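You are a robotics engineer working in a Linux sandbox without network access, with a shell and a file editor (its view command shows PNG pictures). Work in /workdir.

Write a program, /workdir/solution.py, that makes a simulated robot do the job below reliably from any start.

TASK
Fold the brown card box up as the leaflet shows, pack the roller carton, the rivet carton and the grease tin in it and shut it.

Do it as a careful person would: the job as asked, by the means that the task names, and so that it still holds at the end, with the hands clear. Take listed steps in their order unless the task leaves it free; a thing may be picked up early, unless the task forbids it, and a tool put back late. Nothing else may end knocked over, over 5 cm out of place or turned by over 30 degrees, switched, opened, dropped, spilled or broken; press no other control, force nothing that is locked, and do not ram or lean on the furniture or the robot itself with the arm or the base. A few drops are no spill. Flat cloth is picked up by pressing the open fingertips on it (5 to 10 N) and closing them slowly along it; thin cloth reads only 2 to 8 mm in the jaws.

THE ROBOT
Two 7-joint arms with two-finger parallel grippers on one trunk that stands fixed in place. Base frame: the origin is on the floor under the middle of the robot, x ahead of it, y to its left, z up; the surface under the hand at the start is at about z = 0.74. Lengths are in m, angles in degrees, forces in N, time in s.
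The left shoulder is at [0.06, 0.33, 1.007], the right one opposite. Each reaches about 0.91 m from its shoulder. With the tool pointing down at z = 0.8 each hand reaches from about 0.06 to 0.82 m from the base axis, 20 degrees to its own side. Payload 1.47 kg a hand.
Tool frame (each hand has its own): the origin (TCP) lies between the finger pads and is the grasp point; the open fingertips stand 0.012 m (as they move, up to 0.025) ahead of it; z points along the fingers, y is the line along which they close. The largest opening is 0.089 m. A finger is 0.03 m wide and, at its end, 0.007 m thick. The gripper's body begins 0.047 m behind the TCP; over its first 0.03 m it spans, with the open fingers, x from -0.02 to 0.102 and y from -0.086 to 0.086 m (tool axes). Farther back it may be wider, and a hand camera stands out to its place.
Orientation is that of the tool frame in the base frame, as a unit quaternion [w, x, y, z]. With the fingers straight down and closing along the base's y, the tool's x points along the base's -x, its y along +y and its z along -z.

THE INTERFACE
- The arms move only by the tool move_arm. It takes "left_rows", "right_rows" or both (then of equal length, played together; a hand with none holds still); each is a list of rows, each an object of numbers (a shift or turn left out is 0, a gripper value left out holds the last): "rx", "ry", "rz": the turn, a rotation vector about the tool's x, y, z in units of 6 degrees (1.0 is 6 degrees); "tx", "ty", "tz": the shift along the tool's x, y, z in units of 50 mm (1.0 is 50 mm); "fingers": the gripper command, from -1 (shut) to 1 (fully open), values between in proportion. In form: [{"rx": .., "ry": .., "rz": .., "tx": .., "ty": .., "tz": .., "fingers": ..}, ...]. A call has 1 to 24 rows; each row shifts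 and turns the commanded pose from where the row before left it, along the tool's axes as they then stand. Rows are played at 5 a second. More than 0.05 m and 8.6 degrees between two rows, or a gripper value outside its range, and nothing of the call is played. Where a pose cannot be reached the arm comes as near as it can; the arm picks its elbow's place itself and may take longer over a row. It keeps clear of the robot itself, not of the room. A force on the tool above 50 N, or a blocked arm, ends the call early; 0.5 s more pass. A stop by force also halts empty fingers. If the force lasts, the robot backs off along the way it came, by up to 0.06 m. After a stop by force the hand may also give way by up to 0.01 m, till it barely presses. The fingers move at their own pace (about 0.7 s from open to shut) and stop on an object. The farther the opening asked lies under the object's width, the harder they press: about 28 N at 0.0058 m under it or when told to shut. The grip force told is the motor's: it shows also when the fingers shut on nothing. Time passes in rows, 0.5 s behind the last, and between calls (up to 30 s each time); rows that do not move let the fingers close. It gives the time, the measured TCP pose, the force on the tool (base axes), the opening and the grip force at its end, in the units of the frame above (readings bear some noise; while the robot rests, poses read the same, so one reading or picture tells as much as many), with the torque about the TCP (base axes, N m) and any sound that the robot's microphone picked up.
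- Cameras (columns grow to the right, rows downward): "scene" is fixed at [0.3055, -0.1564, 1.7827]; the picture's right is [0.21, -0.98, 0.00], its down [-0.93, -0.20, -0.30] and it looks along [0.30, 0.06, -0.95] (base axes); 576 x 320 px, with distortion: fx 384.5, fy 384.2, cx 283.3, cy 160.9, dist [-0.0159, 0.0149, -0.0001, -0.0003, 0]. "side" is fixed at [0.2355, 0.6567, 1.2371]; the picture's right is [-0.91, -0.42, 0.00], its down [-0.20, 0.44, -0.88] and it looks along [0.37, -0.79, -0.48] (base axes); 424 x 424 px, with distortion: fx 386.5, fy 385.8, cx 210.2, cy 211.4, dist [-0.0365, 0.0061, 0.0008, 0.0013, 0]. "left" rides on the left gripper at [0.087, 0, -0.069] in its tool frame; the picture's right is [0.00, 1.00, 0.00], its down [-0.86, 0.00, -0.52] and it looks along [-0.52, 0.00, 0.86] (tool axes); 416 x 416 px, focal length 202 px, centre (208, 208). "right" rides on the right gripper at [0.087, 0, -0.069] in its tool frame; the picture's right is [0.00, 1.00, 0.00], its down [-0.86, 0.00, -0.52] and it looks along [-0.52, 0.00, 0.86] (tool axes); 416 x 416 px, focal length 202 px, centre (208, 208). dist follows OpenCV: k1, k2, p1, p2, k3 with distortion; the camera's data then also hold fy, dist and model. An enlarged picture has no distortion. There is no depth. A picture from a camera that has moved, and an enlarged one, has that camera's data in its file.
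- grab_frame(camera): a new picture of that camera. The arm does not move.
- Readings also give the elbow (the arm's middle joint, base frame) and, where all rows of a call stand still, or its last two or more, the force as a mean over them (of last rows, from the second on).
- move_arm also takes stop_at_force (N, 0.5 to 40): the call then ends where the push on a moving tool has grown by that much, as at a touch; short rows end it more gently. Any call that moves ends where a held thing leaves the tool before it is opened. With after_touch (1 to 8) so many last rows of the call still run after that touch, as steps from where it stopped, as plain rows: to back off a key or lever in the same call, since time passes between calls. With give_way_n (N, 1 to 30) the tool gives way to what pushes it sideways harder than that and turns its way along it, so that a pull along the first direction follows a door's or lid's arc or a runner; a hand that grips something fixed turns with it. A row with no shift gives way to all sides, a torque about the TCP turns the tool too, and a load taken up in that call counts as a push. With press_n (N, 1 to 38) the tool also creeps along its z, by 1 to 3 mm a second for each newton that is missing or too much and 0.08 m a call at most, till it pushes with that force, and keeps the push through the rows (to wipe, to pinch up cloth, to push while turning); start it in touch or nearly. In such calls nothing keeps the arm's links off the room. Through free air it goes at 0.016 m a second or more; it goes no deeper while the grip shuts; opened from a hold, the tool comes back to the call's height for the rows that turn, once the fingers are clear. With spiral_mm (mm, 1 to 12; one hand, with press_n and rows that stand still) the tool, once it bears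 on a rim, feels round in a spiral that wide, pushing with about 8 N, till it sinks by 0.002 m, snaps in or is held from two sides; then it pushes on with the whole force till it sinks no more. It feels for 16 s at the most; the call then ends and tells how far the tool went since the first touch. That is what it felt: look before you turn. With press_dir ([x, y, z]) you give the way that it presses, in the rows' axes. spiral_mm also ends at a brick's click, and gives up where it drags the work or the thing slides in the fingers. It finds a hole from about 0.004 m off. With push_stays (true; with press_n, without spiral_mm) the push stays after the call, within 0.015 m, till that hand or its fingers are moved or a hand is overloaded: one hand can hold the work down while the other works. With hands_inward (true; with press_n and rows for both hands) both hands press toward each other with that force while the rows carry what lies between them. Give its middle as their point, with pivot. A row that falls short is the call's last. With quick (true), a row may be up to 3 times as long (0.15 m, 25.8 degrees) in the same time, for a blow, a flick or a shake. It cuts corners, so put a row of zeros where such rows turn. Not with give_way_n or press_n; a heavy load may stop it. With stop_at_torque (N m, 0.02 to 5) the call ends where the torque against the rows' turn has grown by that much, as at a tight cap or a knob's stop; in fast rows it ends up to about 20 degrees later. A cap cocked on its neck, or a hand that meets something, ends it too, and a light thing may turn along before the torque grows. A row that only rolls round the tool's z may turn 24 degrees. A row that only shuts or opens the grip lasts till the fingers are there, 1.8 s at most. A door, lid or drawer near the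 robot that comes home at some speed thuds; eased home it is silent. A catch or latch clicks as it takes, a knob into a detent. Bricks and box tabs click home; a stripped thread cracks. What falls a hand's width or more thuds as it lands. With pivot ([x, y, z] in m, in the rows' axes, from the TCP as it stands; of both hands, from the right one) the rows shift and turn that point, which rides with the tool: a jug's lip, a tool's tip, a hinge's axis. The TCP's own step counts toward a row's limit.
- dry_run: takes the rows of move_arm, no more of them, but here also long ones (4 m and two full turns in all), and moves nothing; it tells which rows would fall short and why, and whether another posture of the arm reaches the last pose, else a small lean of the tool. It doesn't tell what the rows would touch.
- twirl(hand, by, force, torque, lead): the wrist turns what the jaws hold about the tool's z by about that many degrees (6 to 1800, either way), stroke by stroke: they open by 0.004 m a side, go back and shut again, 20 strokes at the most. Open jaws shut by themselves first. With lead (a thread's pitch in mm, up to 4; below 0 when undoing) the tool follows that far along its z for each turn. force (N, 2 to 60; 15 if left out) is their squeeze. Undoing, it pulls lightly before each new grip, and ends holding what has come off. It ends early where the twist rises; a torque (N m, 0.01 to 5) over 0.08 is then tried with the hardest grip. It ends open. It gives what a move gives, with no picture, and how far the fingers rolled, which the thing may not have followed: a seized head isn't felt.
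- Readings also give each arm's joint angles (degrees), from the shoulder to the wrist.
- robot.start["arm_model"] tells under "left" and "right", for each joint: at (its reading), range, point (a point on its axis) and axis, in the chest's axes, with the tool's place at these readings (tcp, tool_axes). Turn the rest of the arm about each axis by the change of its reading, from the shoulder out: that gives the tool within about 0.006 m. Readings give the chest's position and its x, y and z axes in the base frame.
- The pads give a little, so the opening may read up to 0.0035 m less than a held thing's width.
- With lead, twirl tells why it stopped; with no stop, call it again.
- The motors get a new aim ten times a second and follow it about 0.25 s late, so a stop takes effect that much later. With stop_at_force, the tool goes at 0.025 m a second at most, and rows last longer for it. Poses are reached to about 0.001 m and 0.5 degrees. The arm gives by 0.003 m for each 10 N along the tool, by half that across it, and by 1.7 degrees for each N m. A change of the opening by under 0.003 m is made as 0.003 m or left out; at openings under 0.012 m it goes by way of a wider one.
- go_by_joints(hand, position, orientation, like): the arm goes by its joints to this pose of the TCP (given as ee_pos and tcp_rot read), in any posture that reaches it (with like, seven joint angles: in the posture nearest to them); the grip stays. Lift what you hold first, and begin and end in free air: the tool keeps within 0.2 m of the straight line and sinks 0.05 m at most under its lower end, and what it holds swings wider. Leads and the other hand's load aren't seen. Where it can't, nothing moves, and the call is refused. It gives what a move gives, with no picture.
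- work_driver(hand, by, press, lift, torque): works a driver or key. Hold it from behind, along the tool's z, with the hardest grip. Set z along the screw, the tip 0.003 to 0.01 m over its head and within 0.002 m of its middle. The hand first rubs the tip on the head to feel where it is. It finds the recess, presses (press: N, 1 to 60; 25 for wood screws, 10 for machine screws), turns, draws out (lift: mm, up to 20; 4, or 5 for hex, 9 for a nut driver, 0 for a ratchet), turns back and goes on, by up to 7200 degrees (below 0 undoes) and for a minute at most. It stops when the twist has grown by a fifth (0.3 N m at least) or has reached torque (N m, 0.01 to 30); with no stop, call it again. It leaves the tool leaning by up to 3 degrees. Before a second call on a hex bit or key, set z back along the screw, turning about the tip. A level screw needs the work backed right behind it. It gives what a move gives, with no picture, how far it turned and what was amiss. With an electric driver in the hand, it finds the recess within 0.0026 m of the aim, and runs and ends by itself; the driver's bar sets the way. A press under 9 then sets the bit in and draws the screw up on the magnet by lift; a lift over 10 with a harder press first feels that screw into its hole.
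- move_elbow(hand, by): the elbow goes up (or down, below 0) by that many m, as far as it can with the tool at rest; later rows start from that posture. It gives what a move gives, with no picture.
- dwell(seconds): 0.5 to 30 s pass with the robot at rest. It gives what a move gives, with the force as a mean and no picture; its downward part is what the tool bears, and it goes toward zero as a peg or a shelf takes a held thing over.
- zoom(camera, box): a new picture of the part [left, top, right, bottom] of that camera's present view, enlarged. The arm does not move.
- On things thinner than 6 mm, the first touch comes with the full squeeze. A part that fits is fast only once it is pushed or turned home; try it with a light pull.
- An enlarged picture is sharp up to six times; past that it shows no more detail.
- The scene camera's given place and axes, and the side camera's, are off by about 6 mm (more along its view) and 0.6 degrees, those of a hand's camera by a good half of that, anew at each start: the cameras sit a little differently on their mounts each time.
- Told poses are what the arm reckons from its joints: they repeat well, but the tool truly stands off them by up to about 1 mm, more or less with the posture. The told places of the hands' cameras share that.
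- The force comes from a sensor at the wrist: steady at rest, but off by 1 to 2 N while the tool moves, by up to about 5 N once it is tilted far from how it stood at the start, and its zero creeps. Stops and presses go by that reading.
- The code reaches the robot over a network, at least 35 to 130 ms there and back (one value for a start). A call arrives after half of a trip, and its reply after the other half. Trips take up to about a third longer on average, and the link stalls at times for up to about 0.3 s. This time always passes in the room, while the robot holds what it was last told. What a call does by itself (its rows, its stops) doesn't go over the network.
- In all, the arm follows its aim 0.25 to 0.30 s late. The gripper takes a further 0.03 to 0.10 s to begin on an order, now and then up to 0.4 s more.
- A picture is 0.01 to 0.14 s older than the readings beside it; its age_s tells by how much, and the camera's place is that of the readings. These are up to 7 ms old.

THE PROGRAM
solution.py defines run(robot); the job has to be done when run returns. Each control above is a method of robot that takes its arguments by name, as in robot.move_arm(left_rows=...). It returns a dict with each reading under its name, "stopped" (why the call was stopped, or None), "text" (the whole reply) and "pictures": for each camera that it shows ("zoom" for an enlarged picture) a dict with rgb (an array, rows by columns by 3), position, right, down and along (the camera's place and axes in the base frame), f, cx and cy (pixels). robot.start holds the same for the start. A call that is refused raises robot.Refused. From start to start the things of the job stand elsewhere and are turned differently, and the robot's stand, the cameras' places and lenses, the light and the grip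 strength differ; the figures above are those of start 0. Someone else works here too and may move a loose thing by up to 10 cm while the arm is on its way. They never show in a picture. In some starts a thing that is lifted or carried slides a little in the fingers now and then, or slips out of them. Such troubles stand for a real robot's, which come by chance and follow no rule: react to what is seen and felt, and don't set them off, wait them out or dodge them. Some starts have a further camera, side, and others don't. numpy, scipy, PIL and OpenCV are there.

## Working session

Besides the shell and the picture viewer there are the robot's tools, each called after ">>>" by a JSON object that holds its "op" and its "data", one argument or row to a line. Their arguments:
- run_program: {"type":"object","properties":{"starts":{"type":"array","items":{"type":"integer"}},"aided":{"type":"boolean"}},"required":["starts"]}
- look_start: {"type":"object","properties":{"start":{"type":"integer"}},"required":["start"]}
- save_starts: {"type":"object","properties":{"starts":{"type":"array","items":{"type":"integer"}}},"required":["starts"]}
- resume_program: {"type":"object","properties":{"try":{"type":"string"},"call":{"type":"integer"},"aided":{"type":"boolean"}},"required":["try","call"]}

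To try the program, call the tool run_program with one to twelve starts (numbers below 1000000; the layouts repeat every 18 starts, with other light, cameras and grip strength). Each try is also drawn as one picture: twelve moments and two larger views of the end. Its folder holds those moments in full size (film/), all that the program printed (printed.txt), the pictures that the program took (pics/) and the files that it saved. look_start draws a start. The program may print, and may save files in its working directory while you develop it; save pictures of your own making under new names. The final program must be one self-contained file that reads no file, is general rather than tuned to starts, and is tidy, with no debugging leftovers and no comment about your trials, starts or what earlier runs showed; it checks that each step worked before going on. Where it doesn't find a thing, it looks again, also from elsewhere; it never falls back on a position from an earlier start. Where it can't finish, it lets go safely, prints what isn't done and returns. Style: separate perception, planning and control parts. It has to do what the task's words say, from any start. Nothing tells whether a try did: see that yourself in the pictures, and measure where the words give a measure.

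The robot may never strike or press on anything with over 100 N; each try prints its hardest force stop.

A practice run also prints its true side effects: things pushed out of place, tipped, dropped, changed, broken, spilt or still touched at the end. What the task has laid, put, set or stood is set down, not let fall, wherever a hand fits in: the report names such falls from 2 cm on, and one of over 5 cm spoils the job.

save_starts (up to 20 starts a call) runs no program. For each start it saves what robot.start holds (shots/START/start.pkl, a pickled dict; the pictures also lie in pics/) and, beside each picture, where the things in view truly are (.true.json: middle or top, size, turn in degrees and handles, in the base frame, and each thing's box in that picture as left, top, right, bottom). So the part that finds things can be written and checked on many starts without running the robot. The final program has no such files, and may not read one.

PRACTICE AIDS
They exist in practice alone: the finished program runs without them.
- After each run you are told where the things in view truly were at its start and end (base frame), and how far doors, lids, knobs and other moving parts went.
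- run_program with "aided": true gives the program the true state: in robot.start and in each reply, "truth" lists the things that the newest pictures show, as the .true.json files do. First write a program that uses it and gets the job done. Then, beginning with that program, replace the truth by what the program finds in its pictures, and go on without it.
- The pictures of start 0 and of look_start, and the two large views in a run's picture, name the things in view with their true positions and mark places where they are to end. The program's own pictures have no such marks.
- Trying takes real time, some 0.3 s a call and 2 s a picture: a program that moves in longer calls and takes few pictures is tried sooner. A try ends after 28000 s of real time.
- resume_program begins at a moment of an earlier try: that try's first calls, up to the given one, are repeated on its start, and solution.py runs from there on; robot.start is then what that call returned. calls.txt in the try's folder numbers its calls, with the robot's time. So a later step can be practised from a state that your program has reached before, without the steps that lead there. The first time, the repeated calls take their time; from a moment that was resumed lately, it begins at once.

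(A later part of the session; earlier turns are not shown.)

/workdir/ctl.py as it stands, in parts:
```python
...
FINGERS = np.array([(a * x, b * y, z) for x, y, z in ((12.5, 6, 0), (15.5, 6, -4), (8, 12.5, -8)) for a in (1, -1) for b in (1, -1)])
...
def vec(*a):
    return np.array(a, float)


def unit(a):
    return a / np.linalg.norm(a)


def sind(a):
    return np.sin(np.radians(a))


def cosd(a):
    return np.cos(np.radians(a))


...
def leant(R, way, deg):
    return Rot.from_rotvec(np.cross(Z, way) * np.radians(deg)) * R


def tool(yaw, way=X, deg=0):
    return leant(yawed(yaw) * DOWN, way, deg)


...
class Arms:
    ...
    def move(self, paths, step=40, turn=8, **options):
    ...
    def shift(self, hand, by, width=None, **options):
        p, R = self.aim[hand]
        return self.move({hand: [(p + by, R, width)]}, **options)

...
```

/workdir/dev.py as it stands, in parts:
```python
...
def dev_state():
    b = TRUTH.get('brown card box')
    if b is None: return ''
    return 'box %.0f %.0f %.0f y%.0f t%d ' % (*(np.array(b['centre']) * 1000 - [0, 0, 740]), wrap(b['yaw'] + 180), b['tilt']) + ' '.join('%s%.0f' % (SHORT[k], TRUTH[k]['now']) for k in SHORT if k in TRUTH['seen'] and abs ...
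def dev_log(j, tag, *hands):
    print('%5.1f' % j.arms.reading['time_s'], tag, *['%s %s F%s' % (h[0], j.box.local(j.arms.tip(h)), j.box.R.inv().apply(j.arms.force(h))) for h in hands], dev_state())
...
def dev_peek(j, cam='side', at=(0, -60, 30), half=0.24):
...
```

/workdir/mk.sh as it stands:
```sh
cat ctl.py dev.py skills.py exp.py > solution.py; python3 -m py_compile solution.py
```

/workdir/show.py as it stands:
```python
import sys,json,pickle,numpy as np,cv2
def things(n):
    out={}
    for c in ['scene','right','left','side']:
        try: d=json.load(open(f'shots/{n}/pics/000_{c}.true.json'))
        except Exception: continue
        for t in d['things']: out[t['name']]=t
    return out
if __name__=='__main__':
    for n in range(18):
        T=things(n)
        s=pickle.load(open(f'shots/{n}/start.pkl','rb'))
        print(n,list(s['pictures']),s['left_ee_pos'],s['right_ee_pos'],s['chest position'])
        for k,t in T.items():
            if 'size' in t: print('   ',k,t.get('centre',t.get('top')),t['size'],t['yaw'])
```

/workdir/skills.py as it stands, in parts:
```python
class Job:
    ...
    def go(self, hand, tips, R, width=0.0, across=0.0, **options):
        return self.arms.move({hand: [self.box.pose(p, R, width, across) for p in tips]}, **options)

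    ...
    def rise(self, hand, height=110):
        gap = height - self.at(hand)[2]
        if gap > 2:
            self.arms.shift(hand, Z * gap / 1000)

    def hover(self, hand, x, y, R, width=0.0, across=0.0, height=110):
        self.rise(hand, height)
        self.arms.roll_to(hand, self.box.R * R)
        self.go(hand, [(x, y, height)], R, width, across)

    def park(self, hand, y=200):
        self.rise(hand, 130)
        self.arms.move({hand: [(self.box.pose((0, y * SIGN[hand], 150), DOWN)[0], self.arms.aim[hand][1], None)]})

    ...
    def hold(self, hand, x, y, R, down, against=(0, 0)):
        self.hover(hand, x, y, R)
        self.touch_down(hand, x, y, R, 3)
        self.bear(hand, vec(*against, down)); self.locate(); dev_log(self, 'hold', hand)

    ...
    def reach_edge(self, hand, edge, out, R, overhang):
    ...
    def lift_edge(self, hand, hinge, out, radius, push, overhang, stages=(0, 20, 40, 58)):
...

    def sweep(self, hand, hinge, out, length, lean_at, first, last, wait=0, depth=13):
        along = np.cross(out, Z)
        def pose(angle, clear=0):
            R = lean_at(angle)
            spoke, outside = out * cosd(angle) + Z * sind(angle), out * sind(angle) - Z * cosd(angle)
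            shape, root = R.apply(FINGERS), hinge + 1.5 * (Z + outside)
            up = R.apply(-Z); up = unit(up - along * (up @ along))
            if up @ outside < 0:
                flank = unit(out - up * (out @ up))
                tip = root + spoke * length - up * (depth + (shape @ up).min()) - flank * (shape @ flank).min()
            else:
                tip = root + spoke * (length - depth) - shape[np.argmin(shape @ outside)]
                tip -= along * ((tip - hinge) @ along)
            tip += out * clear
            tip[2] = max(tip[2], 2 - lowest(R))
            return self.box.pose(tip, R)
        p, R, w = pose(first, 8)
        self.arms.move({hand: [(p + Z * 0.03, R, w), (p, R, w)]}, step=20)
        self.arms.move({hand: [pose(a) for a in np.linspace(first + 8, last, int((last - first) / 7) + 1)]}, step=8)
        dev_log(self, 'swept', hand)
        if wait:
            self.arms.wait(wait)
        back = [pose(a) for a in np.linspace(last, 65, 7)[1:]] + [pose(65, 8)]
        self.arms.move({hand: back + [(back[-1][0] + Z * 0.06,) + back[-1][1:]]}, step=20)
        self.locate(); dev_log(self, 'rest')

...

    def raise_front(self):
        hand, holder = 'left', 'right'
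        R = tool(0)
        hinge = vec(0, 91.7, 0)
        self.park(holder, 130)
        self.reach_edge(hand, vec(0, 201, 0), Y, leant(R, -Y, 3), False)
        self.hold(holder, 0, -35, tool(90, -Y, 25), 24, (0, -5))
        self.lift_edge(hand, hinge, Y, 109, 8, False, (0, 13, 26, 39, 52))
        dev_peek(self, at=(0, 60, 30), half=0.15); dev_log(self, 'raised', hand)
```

>>> {"op": "resume_program", "data": {
  "try": "018_start0",
  "call": 56,
  "aided": true
}}

```text
start 0: the program crashed; ended at 254 s after 54 calls; force stops 0; side effects: kitbox is still touched; picture: runs/019_start0/film.png
truly, at the start (base frame, m): brown card box middle [0.591, -0.059, 0.741], turned -176.0 degrees; roller carton middle [0.48, 0.193, 0.75], turned 129.0 degrees; brown card box inside top [0.591, -0.061, 0.743], turned -176.0 degrees; rivet carton middle [0.772, 0.164, 0.748], turned 171.0 degrees; grease tin middle [0.692, -0.465, 0.748], turned -8.0 degrees; brown card box right back ear middle [0.487, -0.185, 0.741], turned to 0.0 degrees (shut 90.0, open 0.0); brown card box right front ear middle [0.469, 0.05, 0.741], turned to -0.0 degrees (shut 90.0, open 0.0); brown card box inner wall middle [0.577, 0.118, 0.741], turned to -0.0 degrees (shut 90.0, open 0.0); brown card box right side middle [0.478, -0.068, 0.741], turned to 0.0 degrees (shut 90.0, open 0.0); brown card box wall top middle [0.58, 0.089, 0.741], turned to -0.0 degrees (shut 90.0, open 0.0); brown card box front wall middle [0.582, 0.059, 0.741], turned to -0.0 degrees (shut 90.0, open 0.0); brown card box right lid wing middle [0.506, -0.301, 0.741], turned to 0.0 degrees (shut 90.0, open 0.0); brown card box back wall middle [0.599, -0.177, 0.741], turned to -0.0 degrees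 (shut 90.0, open 0.0); brown card box lid middle [0.608, -0.29, 0.741], turned to 0.0 degrees (shut 90.0, open 0.0); brown card box left front ear middle [0.695, 0.066, 0.741], turned to -0.0 degrees (shut 90.0, open 0.0); brown card box left back ear middle [0.712, -0.168, 0.741], turned to 0.0 degrees (shut 90.0, open 0.0)
truly, at the end (base frame, m): brown card box middle [0.517, -0.059, 0.741], turned -179.0 degrees; roller carton middle [0.48, 0.193, 0.75], turned 129.0 degrees; brown card box inside top [0.517, -0.06, 0.743], turned -179.0 degrees; rivet carton middle [0.772, 0.164, 0.748], turned 171.0 degrees; grease tin middle [0.692, -0.465, 0.748], turned -8.0 degrees; brown card box front wall middle [0.514, 0.06, 0.742], turned to 0.0 degrees (shut 90.0, open 0.0); brown card box wall top middle [0.514, 0.089, 0.742], turned to -0.0 degrees (shut 90.0, open 0.0); brown card box left front ear middle [0.581, 0.038, 0.775], turned to 76.1 degrees (shut 90.0, open 0.0); brown card box right front ear middle [0.45, 0.035, 0.774], turned to 77.2 degrees (shut 90.0, open 0.0); brown card box back wall middle [0.519, -0.177, 0.741], turned to 0.1 degrees (shut 90.0, open 0.0); brown card box right back ear middle [0.454, -0.156, 0.774], turned to 73.9 degrees (shut 90.0, open 0.0); brown card box left back ear middle [0.585, -0.154, 0.774], turned to 73.2 degrees (shut 90.0, open 0.0); brown card box inner wall middle [0.513, 0.119, 0.742], turned to -0.0 degrees (shut 90.0, open 0.0); brown card box right side middle [0.424, -0.061, 0.767], turned to 77.1 degrees (shut 90.0, open 0.0); brown card box left side middle [0.61, -0.057, 0.767], turned to 74.6 degrees (shut 90.0, open 0.0); brown card box lid middle [0.521, -0.29, 0.742], turned to -0.1 degrees (shut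 90.0, open 0.0)
truly, parts that move: brown card box right back ear turns from 90 (shut) to 0 (open) degrees: 0 at the start, -0.6 to 145.9 on the way, 73.9 at the end; brown card box right front ear turns from 90 (shut) to 0 (open) degrees: -0 at the start, -0.6 to 145.7 on the way, 77.2 at the end; brown card box inner wall turns from 90 (shut) to 0 (open) degrees: -0 at the start, -0 to -0 on the way, -0 at the end; brown card box right side turns from 90 (shut) to 0 (open) degrees: 0 at the start, 0 to 134.5 on the way, 77.1 at the end; brown card box wall top turns from 90 (shut) to 0 (open) degrees: -0 at the start, -0 to -0 on the way, -0 at the end; brown card box front wall turns from 90 (shut) to 0 (open) degrees: -0 at the start, -0 to -0 on the way, 0 at the end; brown card box right lid wing turns from 90 (shut) to 0 (open) degrees: 0 at the start, 0 to 0.2 on the way, 0.1 at the end; brown card box back wall turns from 90 (shut) to 0 (open) degrees: -0 at the start, -0 to 0.1 on the way, 0.1 at the end
169.2 hold r [  0.4 -45.1   7.9] F[-1.   0.6 15.1] box 517 -59 1 y1 t0 near80 far78
178.9 ear l [54.8 63.9 20.3] F[-0.3  0.9  0.8] box 517 -59 1 y1 t0 near80 far76 ffe145
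181.9 rest box 517 -59 1 y1 t0 near80 far75 ffe76
191.0 ear l [-55.   64.2  19.5] F[1.1 0.7 0.6] box 517 -59 1 y1 t0 near78 far75 nfe146 ffe76
193.9 rest box 517 -59 1 y1 t0 near77 far75 nfe77 ffe76
206.2 hold l [ 0.2 44.5  8.1] F[-0.3 -0.2 14.1] box 517 -59 1 y1 t0 near77 far75 nfe77 ffe76
213.9 ear r [ 54.9 -64.   20.7] F[-0.1 -0.1 -0.2] box 517 -59 1 y1 t0 near77 far77 nfe77 ffe76 fbe145
216.8 rest box 517 -59 1 y1 t0 near77 far75 nfe77 ffe76 fbe73
224.4 ear r [-55.2 -63.9  20. ] F[ 0.3  0.2 -0.2] box 517 -59 1 y1 t0 near80 far75 nfe77 ffe76 nbe146 fbe73
227.3 rest box 517 -59 1 y1 t0 near77 far75 nfe77 ffe76 nbe74 fbe73
245.9 hold r [ -0.4 -34.1   8.2] F[-0.7 -1.4 22.1] box 517 -59 1 y1 t0 near77 far75 nfe77 ffe76 nbe74 fbe73
249.4  pre l [  1.1 190.7  17.2] F[0.1 0.1 0.5] r [ -0.3 -34.1   8.2] F[-0.6 -1.2 22.2] box 517 -59 1 y1 t0 near77 far75 nfe77 ffe76 nbe74 fbe73
254.3  lift13 l [  0.8 119.7  41.6] F[0.5 0.2 0.2] r [ -0.3 -34.    8.2] F[-0.5 -1.2 22. ] box 517 -59 1 y1 t0 near77 far75 nfe77 ffe76 nbe74 fbe73
Traceback (most recent call last):
  File "solution.py", line 361, in run
    j.fold_ears('left'); dev_peek(j); j.fold_ears('right'); dev_peek(j); j.raise_front()
                                                                         ~~~~~~~~~~~~~^^
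  File "solution.py", line 357, in raise_front
    self.lift_edge(hand, hinge, Y, 109, 8, False, (0, 13, 26, 39, 52))
    ~~~~~~~~~~~~~~^^^^^^^^^^^^^^^^^^^^^^^^^^^^^^^^^^^^^^^^^^^^^^^^^^^^
  File "solution.py", line 267, in lift_edge
    if self.felt(hand) @ spoke(a1) < 0.3 * push: raise Trouble('slipped')
                                                 ^^^^^^^^^^^^^^^^^^^^^^^^
<run_path>.Trouble: slipped
```

```bash
cd /workdir && cat > lay.py <<'E'
from show import *
EDGE=[.425,.425,.425,.475,.475,.425,.375,.375,.325,.375,.325,.475,.425,.325,.325,.375,.425,.425]
RIGHT=[-.54,-.54,-.49,-.44,-.44,-.44,-.39,-.49,-.44,-.54,-.49,-.59,-.59,-.59,-.49,-.44,-.44,-.44]
def rect(c,sx,sy,yaw):
    a=np.radians(yaw);R=np.array([[np.cos(a),-np.sin(a)],[np.sin(a),np.cos(a)]]); return np.array([[1,1],[1,-1],[-1,-1],[-1,1]])*[sx/2,sy/2]@R.T+c[:2]
H=[(83,201),(87,147),(128,147),(139.6,128),(139.6,-128),(128,-147),(85,-147),(125.5,-201),(125.5,-295),(82,-315),(66,-362)]
OUT=np.array(H+[(-x,y) for x,y in H[::-1]])/1000
if __name__=='__main__':
  tiles=[]
  for n in range(18):
    T=things(n); im=np.full((260,440,3),255,np.uint8)
    f=lambda P:np.stack([(0.55-P[:,1])*360,(0.97-P[:,0])*360],1).astype(np.int32)
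    cv2.polylines(im,[f(np.array([[EDGE[n],RIGHT[n]],[EDGE[n]+.48,RIGHT[n]],[EDGE[n]+.48,RIGHT[n]+.84],[EDGE[n],RIGHT[n]+.84]]))],True,(200,150,0),1)
    b=T['brown card box']; a=np.radians(b['yaw']+180);R=np.array([[np.cos(a),-np.sin(a)],[np.sin(a),np.cos(a)]])
    cv2.polylines(im,[f(OUT@R.T+b['centre'][:2])],True,(50,100,160),1)
    cv2.polylines(im,[f(OUT+[min(EDGE[n]+.095,.545),b['centre'][1]])],True,(0,200,0),1)
    s=''
    for k,col in(('roller carton',(255,0,0)),('rivet carton',(0,0,255)),('grease tin',(0,180,220)),('leaflet',(0,0,0))):
        if k in T:
            t=T[k]; sz=t.get('size',[.42,.02]); 
            if k=='leaflet': sz=[.42,.12]
            cv2.polylines(im,[f(rect(np.array(t['centre']),sz[0],sz[1],t['yaw']))],True,col,1); s+=' %s %.0f %.0f'%(k[:3],(t['centre'][0]-EDGE[n])*1000,(t['centre'][1]-RIGHT[n])*1000)
    print(n,'box %.0f %.0f'%((b['centre'][0]-EDGE[n])*1000,(b['centre'][1]-RIGHT[n])*1000),s)
    for y in(.33,-.33): cv2.circle(im,tuple(map(int,f(np.array([[.06,y]]))[0])),int(.71*360),(200,200,200),1)
    cv2.putText(im,str(n),(5,25),0,.8,(0,0,255),2); tiles.append(im)
  tiles+=[tiles[0]*0]*2
  cv2.imwrite('v/a.png',np.vstack([np.hstack(tiles[i:i+4]) for i in range(0,20,4)]))
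E
python3 lay.py
```

```text
0 box 166 481  rol 55 733 riv 347 704 gre 267 75
1 box 138 514  rol 146 781 riv 43 786 gre 320 59
2 box 161 478  rol 129 807 riv 286 743 gre 129 67 lea 400 459
3 box 178 470  rol 112 814 riv 283 710 gre 122 50
4 box 141 447  rol 236 771 riv 82 723 gre 160 65
5 box 172 557  rol 328 770 riv 232 806 gre 315 88
6 box 147 533  rol 81 831 riv 189 803 gre 293 160 lea 409 415
7 box 173 477  rol 170 763 riv 319 756 gre 82 50
8 box 174 469  rol 87 766 riv 285 759 gre 243 73
9 box 180 504  rol 78 747 riv 291 751 gre 129 42
10 box 127 456  rol 59 703 riv 220 724 gre 168 59
11 box 164 462  rol 272 757 riv 88 737 gre 106 31
12 box 189 505  rol 175 755 riv 344 726 gre 80 66
13 box 157 481  rol 56 709 riv 310 711 gre 76 28
14 box 141 470  rol 163 727 riv 279 701 gre 244 18
15 box 167 534  rol 380 698 riv 92 788 gre 127 108 lea 409 415
16 box 119 526  rol 69 822 riv 331 744 gre 127 68
17 box 139 514  rol 68 789 riv 252 822 gre 180 100
```

View /workdir/v/a.png

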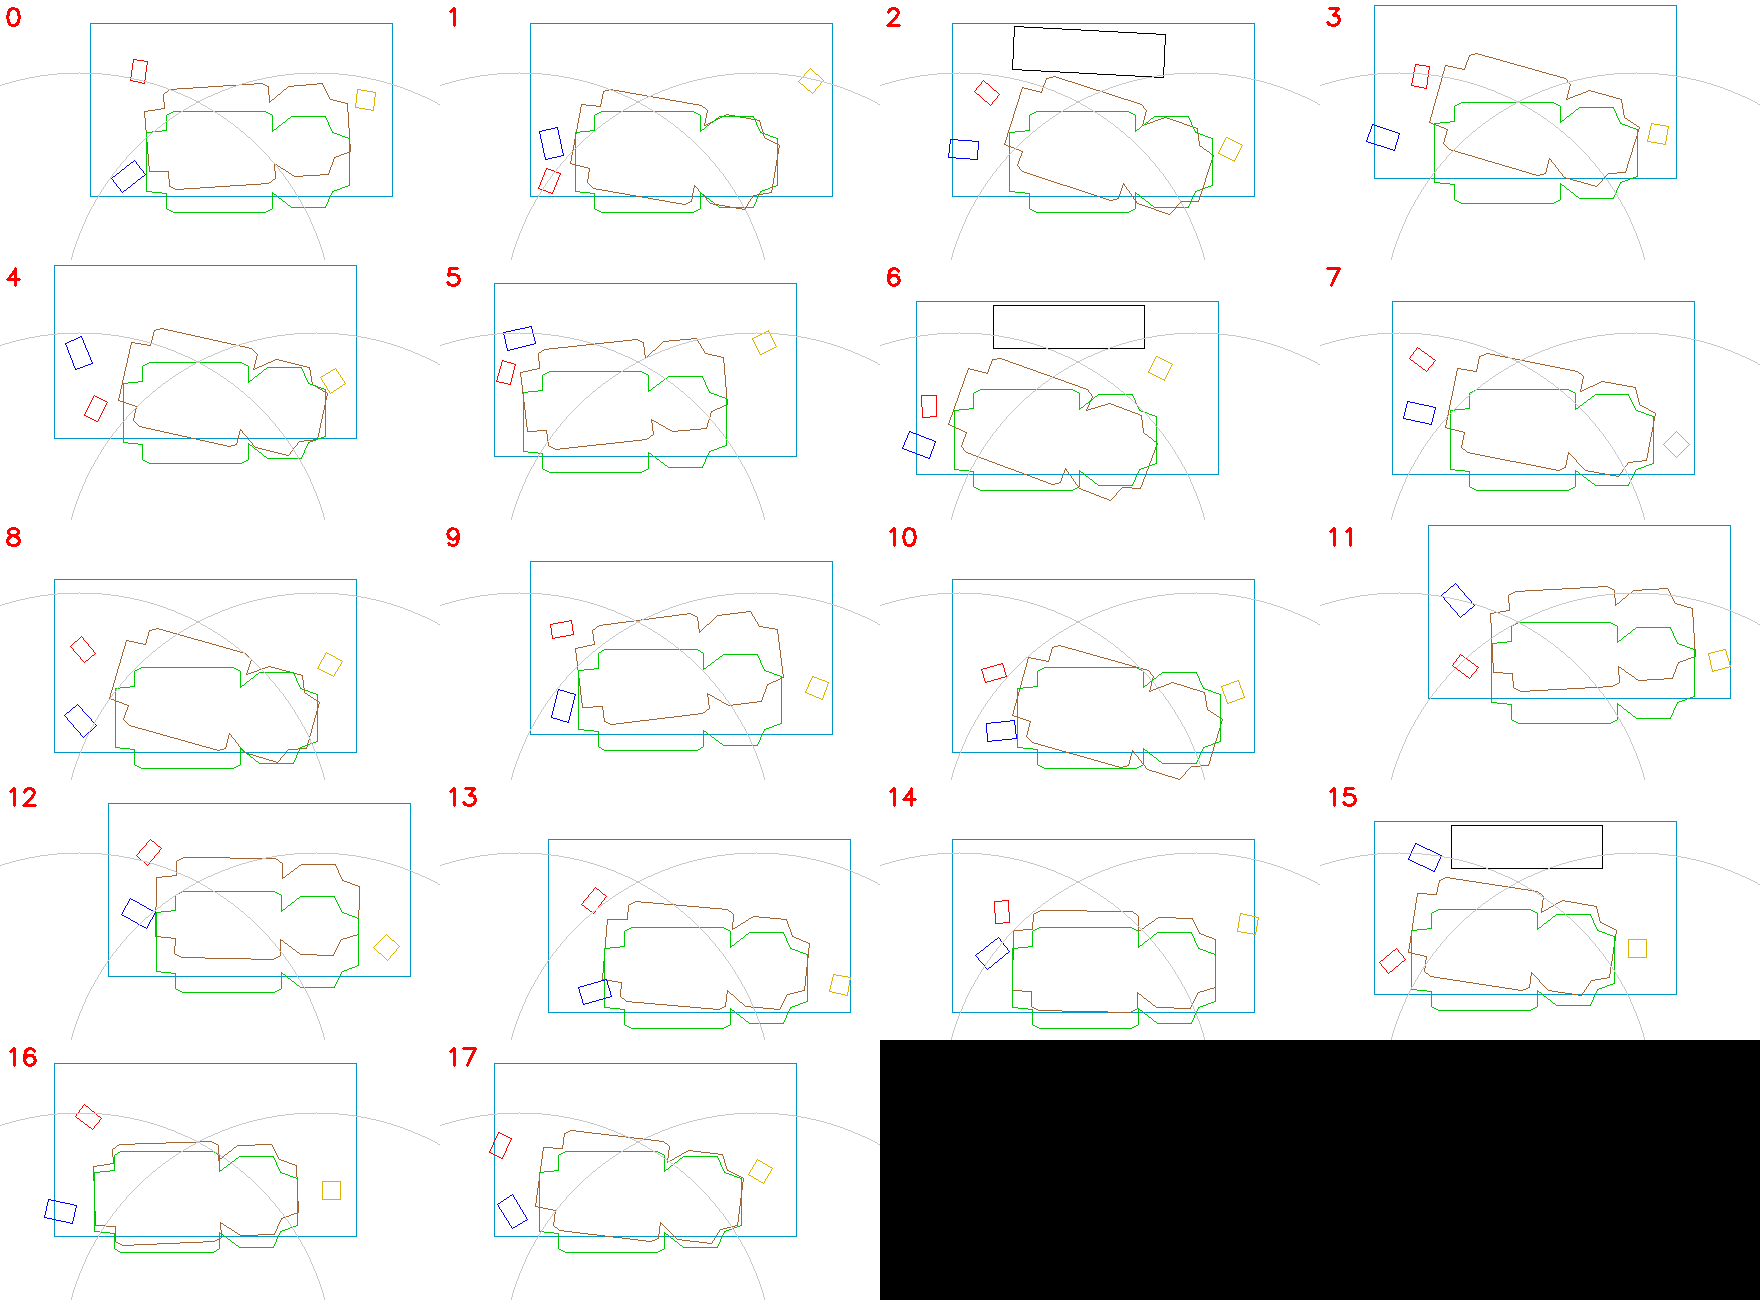

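```bash
cd /workdir && grep -n "zoom\|grab" runs/019*/calls.txt | tail -4; python3 - <<'E'
s=open('/workdir/skills.py').read()
a=s.index('    def raise_front(')
s=s[:a]+'''    def raise_front(self, x=46):
        hand, holder = 'left', 'right'
        R = tool(0)
        hinge = vec(x, 91.7, 0)
        self.park(holder, 130)
        self.reach_edge(hand, vec(x, 203.8, 0), Y, leant(R, -Y, 3), False)
        self.hold(holder, x * 0.8, -35, tool(90, -Y, 25), 24, (0, -5))
        self.lift_edge(hand, hinge, Y, 112, 8, False, (0, 13, 26, 39, 52))
        dev_peek(self, at=(0, 60, 30), half=0.15); dev_log(self, 'raised', hand)

    def roll_front(self):
        hand, R = 'left', tool(0)
        self.hover(hand, 0, 215, R, height=90)
        self.go(hand, [(0, 215, 25)], R, step=20)
        for y, z in ((190, 40), (165, 58), (135, 72), (105, 80), (85, 80), (70, 74), (58, 62)):
            self.go(hand, [(0, y + 10, z)], R, step=8); dev_log(self, 'push', hand)
        dev_peek(self, at=(0, 60, 30), half=0.15)
'''
open('/workdir/skills.py','w').write(s)
E
cat > exp.py <<'E'
def run(robot):
    j=Job(robot)
    j.raise_front(); j.roll_front()
E
sh mk.sh
```

```text
57:57 160.2 s grab_frame
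58:58 160.3 s zoom
78:78 198.4 s zoom
97:97 231.9 s zoom
```

>>> {"op": "resume_program", "data": {
  "try": "019_start0",
  "call": 97,
  "aided": true
}}

```text
start 0: the program crashed; ended at 266 s after 17 calls; force stops 0; side effects: kitbox is still touched; picture: runs/020_start0/film.png
truly, at the start (base frame, m): brown card box middle [0.591, -0.059, 0.741], turned -176.0 degrees; roller carton middle [0.48, 0.193, 0.75], turned 129.0 degrees; brown card box inside top [0.591, -0.061, 0.743], turned -176.0 degrees; rivet carton middle [0.772, 0.164, 0.748], turned 171.0 degrees; grease tin middle [0.692, -0.465, 0.748], turned -8.0 degrees; brown card box right back ear middle [0.487, -0.185, 0.741], turned to 0.0 degrees (shut 90.0, open 0.0); brown card box right front ear middle [0.469, 0.05, 0.741], turned to -0.0 degrees (shut 90.0, open 0.0); brown card box inner wall middle [0.577, 0.118, 0.741], turned to -0.0 degrees (shut 90.0, open 0.0); brown card box right side middle [0.478, -0.068, 0.741], turned to 0.0 degrees (shut 90.0, open 0.0); brown card box wall top middle [0.58, 0.089, 0.741], turned to -0.0 degrees (shut 90.0, open 0.0); brown card box front wall middle [0.582, 0.059, 0.741], turned to -0.0 degrees (shut 90.0, open 0.0); brown card box right lid wing middle [0.506, -0.301, 0.741], turned to 0.0 degrees (shut 90.0, open 0.0); brown card box back wall middle [0.599, -0.177, 0.741], turned to -0.0 degrees (shut 90.0, open 0.0); brown card box lid middle [0.608, -0.29, 0.741], turned to 0.0 degrees (shut 90.0, open 0.0); brown card box left front ear middle [0.695, 0.066, 0.741], turned to -0.0 degrees (shut 90.0, open 0.0); brown card box left back ear middle [0.712, -0.168, 0.741], turned to 0.0 degrees (shut 90.0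, open 0.0)
truly, at the end (base frame, m): brown card box middle [0.517, -0.059, 0.741], turned -179.0 degrees; roller carton middle [0.48, 0.193, 0.75], turned 129.0 degrees; brown card box inside top [0.517, -0.061, 0.743], turned -179.0 degrees; rivet carton middle [0.772, 0.164, 0.748], turned 171.0 degrees; grease tin middle [0.692, -0.465, 0.748], turned -8.0 degrees; brown card box left back ear middle [0.585, -0.154, 0.774], turned to 73.2 degrees (shut 90.0, open 0.0); brown card box left side middle [0.611, -0.057, 0.767], turned to 74.6 degrees (shut 90.0, open 0.0); brown card box left front ear middle [0.581, 0.038, 0.775], turned to 76.1 degrees (shut 90.0, open 0.0); brown card box back wall middle [0.519, -0.177, 0.741], turned to 0.2 degrees (shut 90.0, open 0.0); brown card box inner wall middle [0.513, 0.118, 0.745], turned to -1.6 degrees (shut 90.0, open 0.0); brown card box wall top middle [0.514, 0.089, 0.742], turned to 7.4 degrees (shut 90.0, open 0.0); brown card box front wall middle [0.514, 0.059, 0.742], turned to -0.0 degrees (shut 90.0, open 0.0); brown card box right back ear middle [0.454, -0.157, 0.774], turned to 73.9 degrees (shut 90.0, open 0.0); brown card box right front ear middle [0.45, 0.034, 0.774], turned to 77.2 degrees (shut 90.0, open 0.0); brown card box right side middle [0.425, -0.061, 0.767], turned to 77.1 degrees (shut 90.0, open 0.0); brown card box lid middle [0.522, -0.29, 0.742], turned to -0.1 degrees (shut 90.0, open 0.0)
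truly, parts that move: brown card box right back ear turns from 90 (shut) to 0 (open) degrees: 0 at the start, -0.6 to 145.9 on the way, 73.9 at the end; brown card box right front ear turns from 90 (shut) to 0 (open) degrees: -0 at the start, -0.6 to 145.7 on the way, 77.2 at the end; brown card box inner wall turns from 90 (shut) to 0 (open) degrees: -0 at the start, -1.6 to 13.3 on the way, -1.6 at the end; brown card box right side turns from 90 (shut) to 0 (open) degrees: 0 at the start, 0 to 80 on the way, 77.1 at the end; brown card box wall top turns from 90 (shut) to 0 (open) degrees: -0 at the start, -0 to 14 on the way, 7.4 at the end; brown card box front wall turns from 90 (shut) to 0 (open) degrees: -0 at the start, -0 to 10.6 on the way, -0 at the end; brown card box right lid wing turns from 90 (shut) to 0 (open) degrees: 0 at the start, 0 to 0.1 on the way, 0.1 at the end; brown card box back wall turns from 90 (shut) to 0 (open) degrees: -0 at the start, -0 to 0.2 on the way, 0.2 at the end
247.4 hold r [ 36.3 -34.8   8.2] F[-2.5 -2.9 24.1] box 517 -59 1 y1 t0 near77 far75 nfe77 ffe76 nbe74 fbe73
250.9  pre l [ 45.6 212.1   0.1] F[-1.3  8.6  8.3] r [ 36.3 -34.7   8.2] F[-2.1 -3.  23.7] box 517 -59 1 y1 t0 near77 far75 nfe77 ffe76 nbe74 fbe73
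256.0  lift13 l [ 45.6 208.8  21.7] F[1.3 7.3 0.9] r [ 36.4 -34.8   8.2] F[-2.6 -3.2 24.1] box 517 -59 1 y1 t0 near77 far75 nfe77 ffe76 nbe74 fbe73 fw4 wt7 iw6
261.0  lift26 l [ 45.7 198.2  45.9] F[0.7 7.8 2.3] r [ 36.4 -34.8   8.2] F[-2.3 -3.2 23.6] box 517 -59 1 y1 t0 near77 far75 nfe77 ffe76 nbe74 fbe73 fw11 wt14 iw13
266.1  lift39 l [ 43.6 162.2  58.7] F[0.1 0.2 0.4] r [ 36.5 -34.8   8.2] F[-2.2 -2.9 23.4] box 517 -59 1 y1 t0 near77 far75 nfe77 ffe76 nbe74 fbe73 wt7 iw-2
Traceback (most recent call last):
  File "solution.py", line 369, in run
    j.raise_front(); j.roll_front()
    ~~~~~~~~~~~~~^^
  File "solution.py", line 357, in raise_front
    self.lift_edge(hand, hinge, Y, 112, 8, False, (0, 13, 26, 39, 52))
    ~~~~~~~~~~~~~~^^^^^^^^^^^^^^^^^^^^^^^^^^^^^^^^^^^^^^^^^^^^^^^^^^^^
  File "solution.py", line 267, in lift_edge
    if self.felt(hand) @ spoke(a1) < 0.3 * push: raise Trouble('slipped')
                                                 ^^^^^^^^^^^^^^^^^^^^^^^^
<run_path>.Trouble: slipped
```

```bash
cd /workdir && python3 - <<'E'
s=open('/workdir/skills.py').read()
a=s.index('    def sweep('); b=s.index('        p, R, w = pose(first, 8)')
s=s[:a]+'''    def sweep(self, hand, hinge, out, length, lean_at, first, last, wait=0):
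        def pose(angle, clear=0):
            R = lean_at(angle)
            return self.box.pose(behind(hinge + 1.5 * Z, out, angle, length, R, R.apply(FINGERS), clear), R)
'''+s[b:]
s='''def behind(root, out, angle, length, R, shape, clear=0, depth=13):
    along = np.cross(out, Z)
    spoke, outside = out * cosd(angle) + Z * sind(angle), out * sind(angle) - Z * cosd(angle)
    face, up = root + 1.5 * outside, R.apply(-Z)
    up = unit(up - along * (up @ along))
    if up @ outside < 0 and angle < 200:
        flank = unit(out - up * (out @ up))
        tip = face + spoke * length - up * (depth + (shape @ up).min()) - flank * (shape @ flank).min()
    else:
        tip = face + spoke * (length - depth) - shape[np.argmin(shape @ outside)]
        tip -= along * ((tip - root) @ along)
    tip += out * clear
    tip[2] = max(tip[2], 2 - shape[:, 2].min())
    return tip


'''+s
a=s.index('    def raise_front(')
s=s[:a]+'''    def raise_front(self, x=46):
        hand, holder = 'left', 'right'
        R = tool(0)
        self.park(holder, 130)
        self.reach_edge(hand, vec(x, 203.8, 0), Y, leant(R, -Y, 3), False)
        self.hold(holder, x * 0.8, -35, tool(90, -Y, 25), 28, (0, -8))
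        self.lift_edge(hand, vec(x, 148, 0), Y, 56, 14, False)
        dev_peek(self, at=(0, 60, 30), half=0.15); dev_log(self, 'raised', hand)

    def roll_front(self, x=46):
        hand = 'left'
        finger = FINGERS * [1, 1, 1]; finger[:, 1] = np.minimum(finger[:, 1], 0)
        def pose(wall, curl, clear=0):
            spoke = lambda a: Y * cosd(a) + Z * sind(a)
            R = tool(0, Y, np.interp(wall, [10, 50], [15, 0]))
            root = vec(x * np.interp(wall, [20, 70], [1, 0]), 91.7, 1.5) + 52.9 * spoke(wall) + 6.6 * spoke(wall + curl / 2)
            tip = behind(root, Y, wall + curl, 50, R, R.apply(finger), clear, 15)
            width = 0 if wall < 60 else max(0, 93.2 + np.interp(curl, [95, 118], [12, 0]) - tip[1])
            return self.box.pose(tip, R, width, -width / 2)
        p, R, w = pose(0, 28, 9)
        self.arms.move({hand: [(p + Z * 0.03, R, w), (p, R, w)]}, step=20)
        for part in ([(5, 35), (15, 43), (25, 43), (35, 43), (45, 43)], [(a, 43) for a in (55, 65, 75, 85)], [(91, 55), (91, 70), (91, 85)], [(90, 100), (90, 110), (90, 120)], [(90, 130), (90, 140), (90, 150)], [(90, 160), (90, 170), (90, 180)]):
            self.arms.move({hand: [pose(*a) for a in part]}, step=5); dev_log(self, 'roll%d,%d w%.0f' % (*part[-1], self.arms.width(hand)), hand)
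            dev_peek(self, at=(0, 60, 30), half=0.13)
        self.arms.shift(hand, 0 * Z, 0); dev_log(self, 'pinch w%.1f' % self.arms.width(hand), hand)
        self.arms.shift(hand, 0 * Z, 30); self.rise(hand); dev_peek(self, at=(0, 60, 30), half=0.13); dev_log(self, 'front', hand)
'''
open('/workdir/skills.py','w').write(s)
E
sh mk.sh
```

```text
(no output)
```

>>> {"op": "resume_program", "data": {
  "try": "019_start0",
  "call": 97,
  "aided": true
}}

```text
start 0: the program ran to its end; ended at 289 s after 37 calls; force stops 0; side effects: kitbox is still touched; picture: runs/021_start0/film.png
truly, at the start (base frame, m): brown card box middle [0.591, -0.059, 0.741], turned -176.0 degrees; roller carton middle [0.48, 0.193, 0.75], turned 129.0 degrees; brown card box inside top [0.591, -0.061, 0.743], turned -176.0 degrees; rivet carton middle [0.772, 0.164, 0.748], turned 171.0 degrees; grease tin middle [0.692, -0.465, 0.748], turned -8.0 degrees; brown card box right back ear middle [0.487, -0.185, 0.741], turned to 0.0 degrees (shut 90.0, open 0.0); brown card box right front ear middle [0.469, 0.05, 0.741], turned to -0.0 degrees (shut 90.0, open 0.0); brown card box inner wall middle [0.577, 0.118, 0.741], turned to -0.0 degrees (shut 90.0, open 0.0); brown card box right side middle [0.478, -0.068, 0.741], turned to 0.0 degrees (shut 90.0, open 0.0); brown card box wall top middle [0.58, 0.089, 0.741], turned to -0.0 degrees (shut 90.0, open 0.0); brown card box front wall middle [0.582, 0.059, 0.741], turned to -0.0 degrees (shut 90.0, open 0.0); brown card box right lid wing middle [0.506, -0.301, 0.741], turned to 0.0 degrees (shut 90.0, open 0.0); brown card box back wall middle [0.599, -0.177, 0.741], turned to -0.0 degrees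 (shut 90.0, open 0.0); brown card box lid middle [0.608, -0.29, 0.741], turned to 0.0 degrees (shut 90.0, open 0.0); brown card box left front ear middle [0.695, 0.066, 0.741], turned to -0.0 degrees (shut 90.0, open 0.0); brown card box left back ear middle [0.712, -0.168, 0.741], turned to 0.0 degrees (shut 90.0, open 0.0)
truly, at the end (base frame, m): brown card box middle [0.517, -0.058, 0.741], turned -179.0 degrees; roller carton middle [0.48, 0.193, 0.75], turned 129.0 degrees; brown card box inside top [0.517, -0.06, 0.743], turned -179.0 degrees; rivet carton middle [0.772, 0.164, 0.748], turned 171.0 degrees; grease tin middle [0.692, -0.465, 0.748], turned -8.0 degrees; brown card box left back ear middle [0.585, -0.154, 0.774], turned to 73.2 degrees (shut 90.0, open 0.0); brown card box left side middle [0.611, -0.057, 0.767], turned to 74.6 degrees (shut 90.0, open 0.0); brown card box back wall middle [0.519, -0.177, 0.742], turned to 0.3 degrees (shut 90.0, open 0.0); brown card box right back ear middle [0.454, -0.156, 0.774], turned to 73.8 degrees (shut 90.0, open 0.0); brown card box left front ear middle [0.581, 0.038, 0.775], turned to 76.1 degrees (shut 90.0, open 0.0); brown card box right front ear middle [0.451, 0.035, 0.774], turned to 77.1 degrees (shut 90.0, open 0.0); brown card box front wall middle [0.515, 0.06, 0.742], turned to 1.7 degrees (shut 90.0, open 0.0); brown card box right side middle [0.425, -0.06, 0.767], turned to 77.1 degrees (shut 90.0, open 0.0); brown card box wall top middle [0.514, 0.09, 0.743], turned to -1.4 degrees (shut 90.0, open 0.0); brown card box inner wall middle [0.513, 0.117, 0.753], turned to 22.4 degrees (shut 90.0, open 0.0); brown card box lid middle [0.522, -0.29, 0.742], turned to -0.3 degrees (shut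 90.0, open 0.0)
truly, parts that move: brown card box right back ear turns from 90 (shut) to 0 (open) degrees: 0 at the start, 0 to 73.9 on the way, 73.8 at the end; brown card box right front ear turns from 90 (shut) to 0 (open) degrees: -0 at the start, -0 to 77.2 on the way, 77.1 at the end; brown card box inner wall turns from 90 (shut) to 0 (open) degrees: -0 at the start, -0 to 51.4 on the way, 22.4 at the end; brown card box right side turns from 90 (shut) to 0 (open) degrees: 0 at the start, 0 to 77.1 on the way, 77.1 at the end; brown card box wall top turns from 90 (shut) to 0 (open) degrees: -0 at the start, -1.4 to 14.8 on the way, -1.4 at the end; brown card box front wall turns from 90 (shut) to 0 (open) degrees: -0 at the start, -0.1 to 1.7 on the way, 1.7 at the end; brown card box right lid wing turns from 90 (shut) to 0 (open) degrees: 0 at the start, 0 to 0 on the way, 0 at the end; brown card box back wall turns from 90 (shut) to 0 (open) degrees: -0 at the start, -0 to 0.3 on the way, 0.3 at the end
248.9 hold r [ 36.6 -34.5   8.4] F[-1.6 -5.  26.8] box 517 -59 1 y1 t0 near77 far75 nfe77 ffe76 nbe74 fbe73
252.5  pre l [ 45.9 211.4   0.1] F[-2.  12.6  9. ] r [ 36.6 -34.4   8.4] F[-1.1 -5.  26.2] box 517 -59 1 y1 t0 near77 far75 nfe77 ffe76 nbe74 fbe73
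256.5  lift20 l [ 45.8 208.7  14.1] F[ 0.8 14.   2.1] r [ 36.7 -34.6   8.4] F[-1.6 -5.3 26.4] box 517 -59 1 y1 t0 near77 far75 nfe77 ffe76 nbe74 fbe73 wt7 iw7
260.6  lift40 l [ 46.  199.5  34. ] F[-1.2 12.6  5.2] r [ 36.7 -34.8   8.4] F[-1.4 -5.6 26.2] box 517 -59 1 y1 t0 near77 far75 nfe77 ffe76 nbe74 fbe73 wt15 iw22
264.2  lift58 l [ 46.1 182.1  48.7] F[-1.3  8.7  9.7] r [ 36.7 -34.8   8.4] F[-1.3 -5.4 26.1] box 517 -59 1 y1 t0 near77 far75 nfe77 ffe76 nbe74 fbe73 wt11 iw51
266.0 lifted box 517 -59 1 y1 t0 near77 far75 nfe77 ffe76 nbe74 fbe73 iw22
266.0 raised l [ 44.7 216.   49.5] F[0.4 0.1 0.2] box 517 -59 1 y1 t0 near77 far75 nfe77 ffe76 nbe74 fbe73 iw22
274.1 roll45,43 w0 l [ 23.2 146.4  79.3] F[0.4 0.2 0.7] box 517 -59 1 y1 t0 near77 far75 nfe77 ffe76 nbe74 fbe73 fw2 iw22
277.6 roll85,43 w19 l [ 0.5 94.9 80.9] F[0.3 0.2 0.3] box 517 -59 1 y1 t0 near77 far75 nfe77 ffe76 nbe74 fbe73 fw2 iw22
279.7 roll91,85 w48 l [ 0.5 80.4 63. ] F[0.  0.4 0.3] box 517 -59 1 y1 t0 near77 far75 nfe77 ffe76 nbe74 fbe73 fw2 iw22
281.9 roll90,120 w38 l [ 0.8 73.  41.1] F[0.2 0.5 0.4] box 517 -59 1 y1 t0 near77 far75 nfe77 ffe76 nbe74 fbe73 fw2 iw22
283.6 roll90,150 w27 l [ 1.1 79.4 26.2] F[0.6 0.5 0.4] box 517 -59 1 y1 t0 near77 far75 nfe77 ffe76 nbe74 fbe73 fw2 iw22
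285.0 roll90,180 w9 l [ 0.6 87.8 18.9] F[ 0.5  0.1 -0.1] box 517 -59 1 y1 t0 near77 far75 nfe77 ffe76 nbe74 fbe73 fw2 iw22
286.1 pinch w0.0 l [ 0.3 87.6 19.7] F[0.3 0.2 0.1] box 517 -59 1 y1 t0 near77 far75 nfe77 ffe76 nbe74 fbe73 fw2 iw22
288.6 front l [  0.5  87.9 109.3] F[0.2 0.2 0.2] box 517 -58 1 y1 t0 near77 far75 nfe77 ffe76 nbe74 fbe73 fw2 iw22
```

```bash
cd /workdir && grep -n "zoom" runs/021*/calls.txt | sed -n '4,7p'; python3 - <<'E'
s=open('/workdir/skills.py').read()
s=s.replace("def pose(wall, curl, clear=0):","def pose(wall, curl, depth=15, clear=0):").replace("R.apply(finger), clear, 15)","R.apply(finger), clear, depth)")
s=s.replace("pose(0, 28, 9)","pose(0, 22, 16, 11)")
s=s.replace("([(5, 35), (15, 43), (25, 43), (35, 43), (45, 43)], [(a, 43) for a in (55, 65, 75, 85)], [(91, 55), (91, 70), (91, 85)],","([(3, 38, 30), (12, 45, 30)], [(20, 52, 30), (32, 52, 30), (48, 45, 30)], [(64, 38, 30), (78, 35, 28), (91, 40, 24)], [(91, 55, 17), (91, 70), (91, 85)],")
s=s.replace("(*part[-1], self","(*part[-1][:2], self")
open('/workdir/skills.py','w').write(s)
E
cat > exp.py <<'E'
def run(robot):
    j=Job(robot)
    j.roll_front()
E
sh mk.sh; grep -n "266.0" runs/021*/calls.txt
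```

```text
58:58 160.3 s zoom
78:78 198.4 s zoom
97:97 231.9 s zoom
99:99 232.2 s zoom
115:115 266.0 s move_arm
```

>>> {"op": "resume_program", "data": {
  "try": "021_start0",
  "call": 115,
  "aided": true
}}

```text
start 0: the program ran to its end; ended at 291 s after 21 calls; force stops 0; side effects: kitbox is still touched; picture: runs/022_start0/film.png
truly, at the start (base frame, m): brown card box middle [0.591, -0.059, 0.741], turned -176.0 degrees; roller carton middle [0.48, 0.193, 0.75], turned 129.0 degrees; brown card box inside top [0.591, -0.061, 0.743], turned -176.0 degrees; rivet carton middle [0.772, 0.164, 0.748], turned 171.0 degrees; grease tin middle [0.692, -0.465, 0.748], turned -8.0 degrees; brown card box right back ear middle [0.487, -0.185, 0.741], turned to 0.0 degrees (shut 90.0, open 0.0); brown card box right front ear middle [0.469, 0.05, 0.741], turned to -0.0 degrees (shut 90.0, open 0.0); brown card box inner wall middle [0.577, 0.118, 0.741], turned to -0.0 degrees (shut 90.0, open 0.0); brown card box right side middle [0.478, -0.068, 0.741], turned to 0.0 degrees (shut 90.0, open 0.0); brown card box wall top middle [0.58, 0.089, 0.741], turned to -0.0 degrees (shut 90.0, open 0.0); brown card box front wall middle [0.582, 0.059, 0.741], turned to -0.0 degrees (shut 90.0, open 0.0); brown card box right lid wing middle [0.506, -0.301, 0.741], turned to 0.0 degrees (shut 90.0, open 0.0); brown card box back wall middle [0.599, -0.177, 0.741], turned to -0.0 degrees (shut 90.0, open 0.0); brown card box lid middle [0.608, -0.29, 0.741], turned to 0.0 degrees (shut 90.0, open 0.0); brown card box left front ear middle [0.695, 0.066, 0.741], turned to -0.0 degrees (shut 90.0, open 0.0); brown card box left back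 ear middle [0.712, -0.168, 0.741], turned to 0.0 degrees (shut 90.0, open 0.0)
truly, at the end (base frame, m): brown card box middle [0.518, -0.063, 0.741], turned -179.0 degrees; roller carton middle [0.48, 0.193, 0.75], turned 129.0 degrees; brown card box inside top [0.518, -0.065, 0.743], turned -179.0 degrees; rivet carton middle [0.772, 0.164, 0.748], turned 171.0 degrees; grease tin middle [0.692, -0.465, 0.748], turned -8.0 degrees; brown card box left back ear middle [0.589, -0.158, 0.776], turned to 73.1 degrees (shut 90.0, open 0.0); brown card box inner wall middle [0.515, 0.062, 0.817], turned to 34.3 degrees (shut 90.0, open 0.0); brown card box left side middle [0.613, -0.061, 0.767], turned to 69.7 degrees (shut 90.0, open 0.0); brown card box back wall middle [0.52, -0.181, 0.741], turned to 0.0 degrees (shut 90.0, open 0.0); brown card box wall top middle [0.515, 0.061, 0.788], turned to 1.4 degrees (shut 90.0, open 0.0); brown card box front wall middle [0.515, 0.044, 0.763], turned to 54.9 degrees (shut 90.0, open 0.0); brown card box left front ear middle [0.584, 0.033, 0.776], turned to 77.4 degrees (shut 90.0, open 0.0); brown card box right back ear middle [0.452, -0.161, 0.776], turned to 73.7 degrees (shut 90.0, open 0.0); brown card box right front ear middle [0.448, 0.029, 0.776], turned to 78.9 degrees (shut 90.0, open 0.0); brown card box right side middle [0.423, -0.065, 0.767], turned to 71.7 degrees (shut 90.0, open 0.0); brown card box lid middle [0.523, -0.294, 0.741], turned to -0.0 degrees (shut 90.0, open 0.0)
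truly, parts that move: brown card box right back ear turns from 90 (shut) to 0 (open) degrees: 0 at the start, 0 to 73.9 on the way, 73.7 at the end; brown card box right front ear turns from 90 (shut) to 0 (open) degrees: -0 at the start, -0 to 128.3 on the way, 78.9 at the end; brown card box inner wall turns from 90 (shut) to 0 (open) degrees: -0 at the start, -0 to 65.1 on the way, 34.3 at the end; brown card box right side turns from 90 (shut) to 0 (open) degrees: 0 at the start, 0 to 77.1 on the way, 71.7 at the end; brown card box wall top turns from 90 (shut) to 0 (open) degrees: -0 at the start, -0.4 to 14.8 on the way, 1.4 at the end; brown card box front wall turns from 90 (shut) to 0 (open) degrees: -0 at the start, -0.1 to 98.3 on the way, 54.9 at the end; brown card box right lid wing turns from 90 (shut) to 0 (open) degrees: 0 at the start, 0 to 0 on the way, 0 at the end; brown card box back wall turns from 90 (shut) to 0 (open) degrees: -0 at the start, -0 to 0.3 on the way, 0 at the end
270.5 roll12,45 w0 l [ 45.6 181.9  24.5] F[ 0.5  1.9 -0.3] box 517 -59 1 y1 t0 near77 far75 nfe77 ffe76 nbe74 fbe73 fw11 wt8 iw41
274.5 roll48,45 w0 l [ 21.2 143.1  59.8] F[1.5 3.7 1.7] box 517 -59 1 y1 t0 near77 far75 nfe77 ffe76 nbe74 fbe73 fw44 wt11 iw47
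277.8 roll91,40 w26 l [-0.8 91.2 81.1] F[-0.6  2.   0.8] box 517 -59 1 y1 t0 near75 far73 nfe95 ffe95 nbe74 fbe73 fw92 wt7 iw36
279.9 roll91,85 w49 l [ 0.4 78.7 67.7] F[-0.1 -0.5  5.8] box 517 -59 1 y1 t0 near75 far74 nfe99 ffe101 nbe74 fbe73 fw92 wt12 iw57
282.0 roll90,120 w41 l [ 1.6 74.6 46.6] F[0.5 4.3 9.3] box 517 -59 1 y1 t0 near75 far74 nfe108 ffe106 nbe74 fbe73 fw94 wt11 iw61
   >> 283.8 stopped in row 4 (left hand): the held thing left the tool; the commanded pose is now the measured one
283.8 roll90,150 w33 l [ 2.3 76.2 40.7] F[-0.5  2.8  4.5] box 517 -60 1 y1 t0 near73 far68 nfe128 ffe119 nbe74 fbe73 fw98 wt9 iw52
285.7 roll90,180 w33 l [ 3.2 78.1 35.2] F[-1.6 -3.3 26.6] box 517 -61 1 y1 t0 near72 far69 nfe112 ffe116 nbe74 fbe73 fw96 wt9 iw64
286.7 pinch w33.2 l [ 3.2 78.6 34.8] F[-1.3 -3.  26.1] box 517 -61 1 y1 t0 near72 far69 nfe112 ffe116 nbe74 fbe73 fw95 wt9 iw65
   >> 289.4 stopped in row 1 (left hand): the held thing left the tool; the commanded pose is now the measured one
290.4 front l [  3.2  77.9 107.6] F[0.5 0.9 0. ] box 518 -63 1 y1 t0 near72 far70 nfe80 ffe78 nbe74 fbe73 fw57 iw34
```

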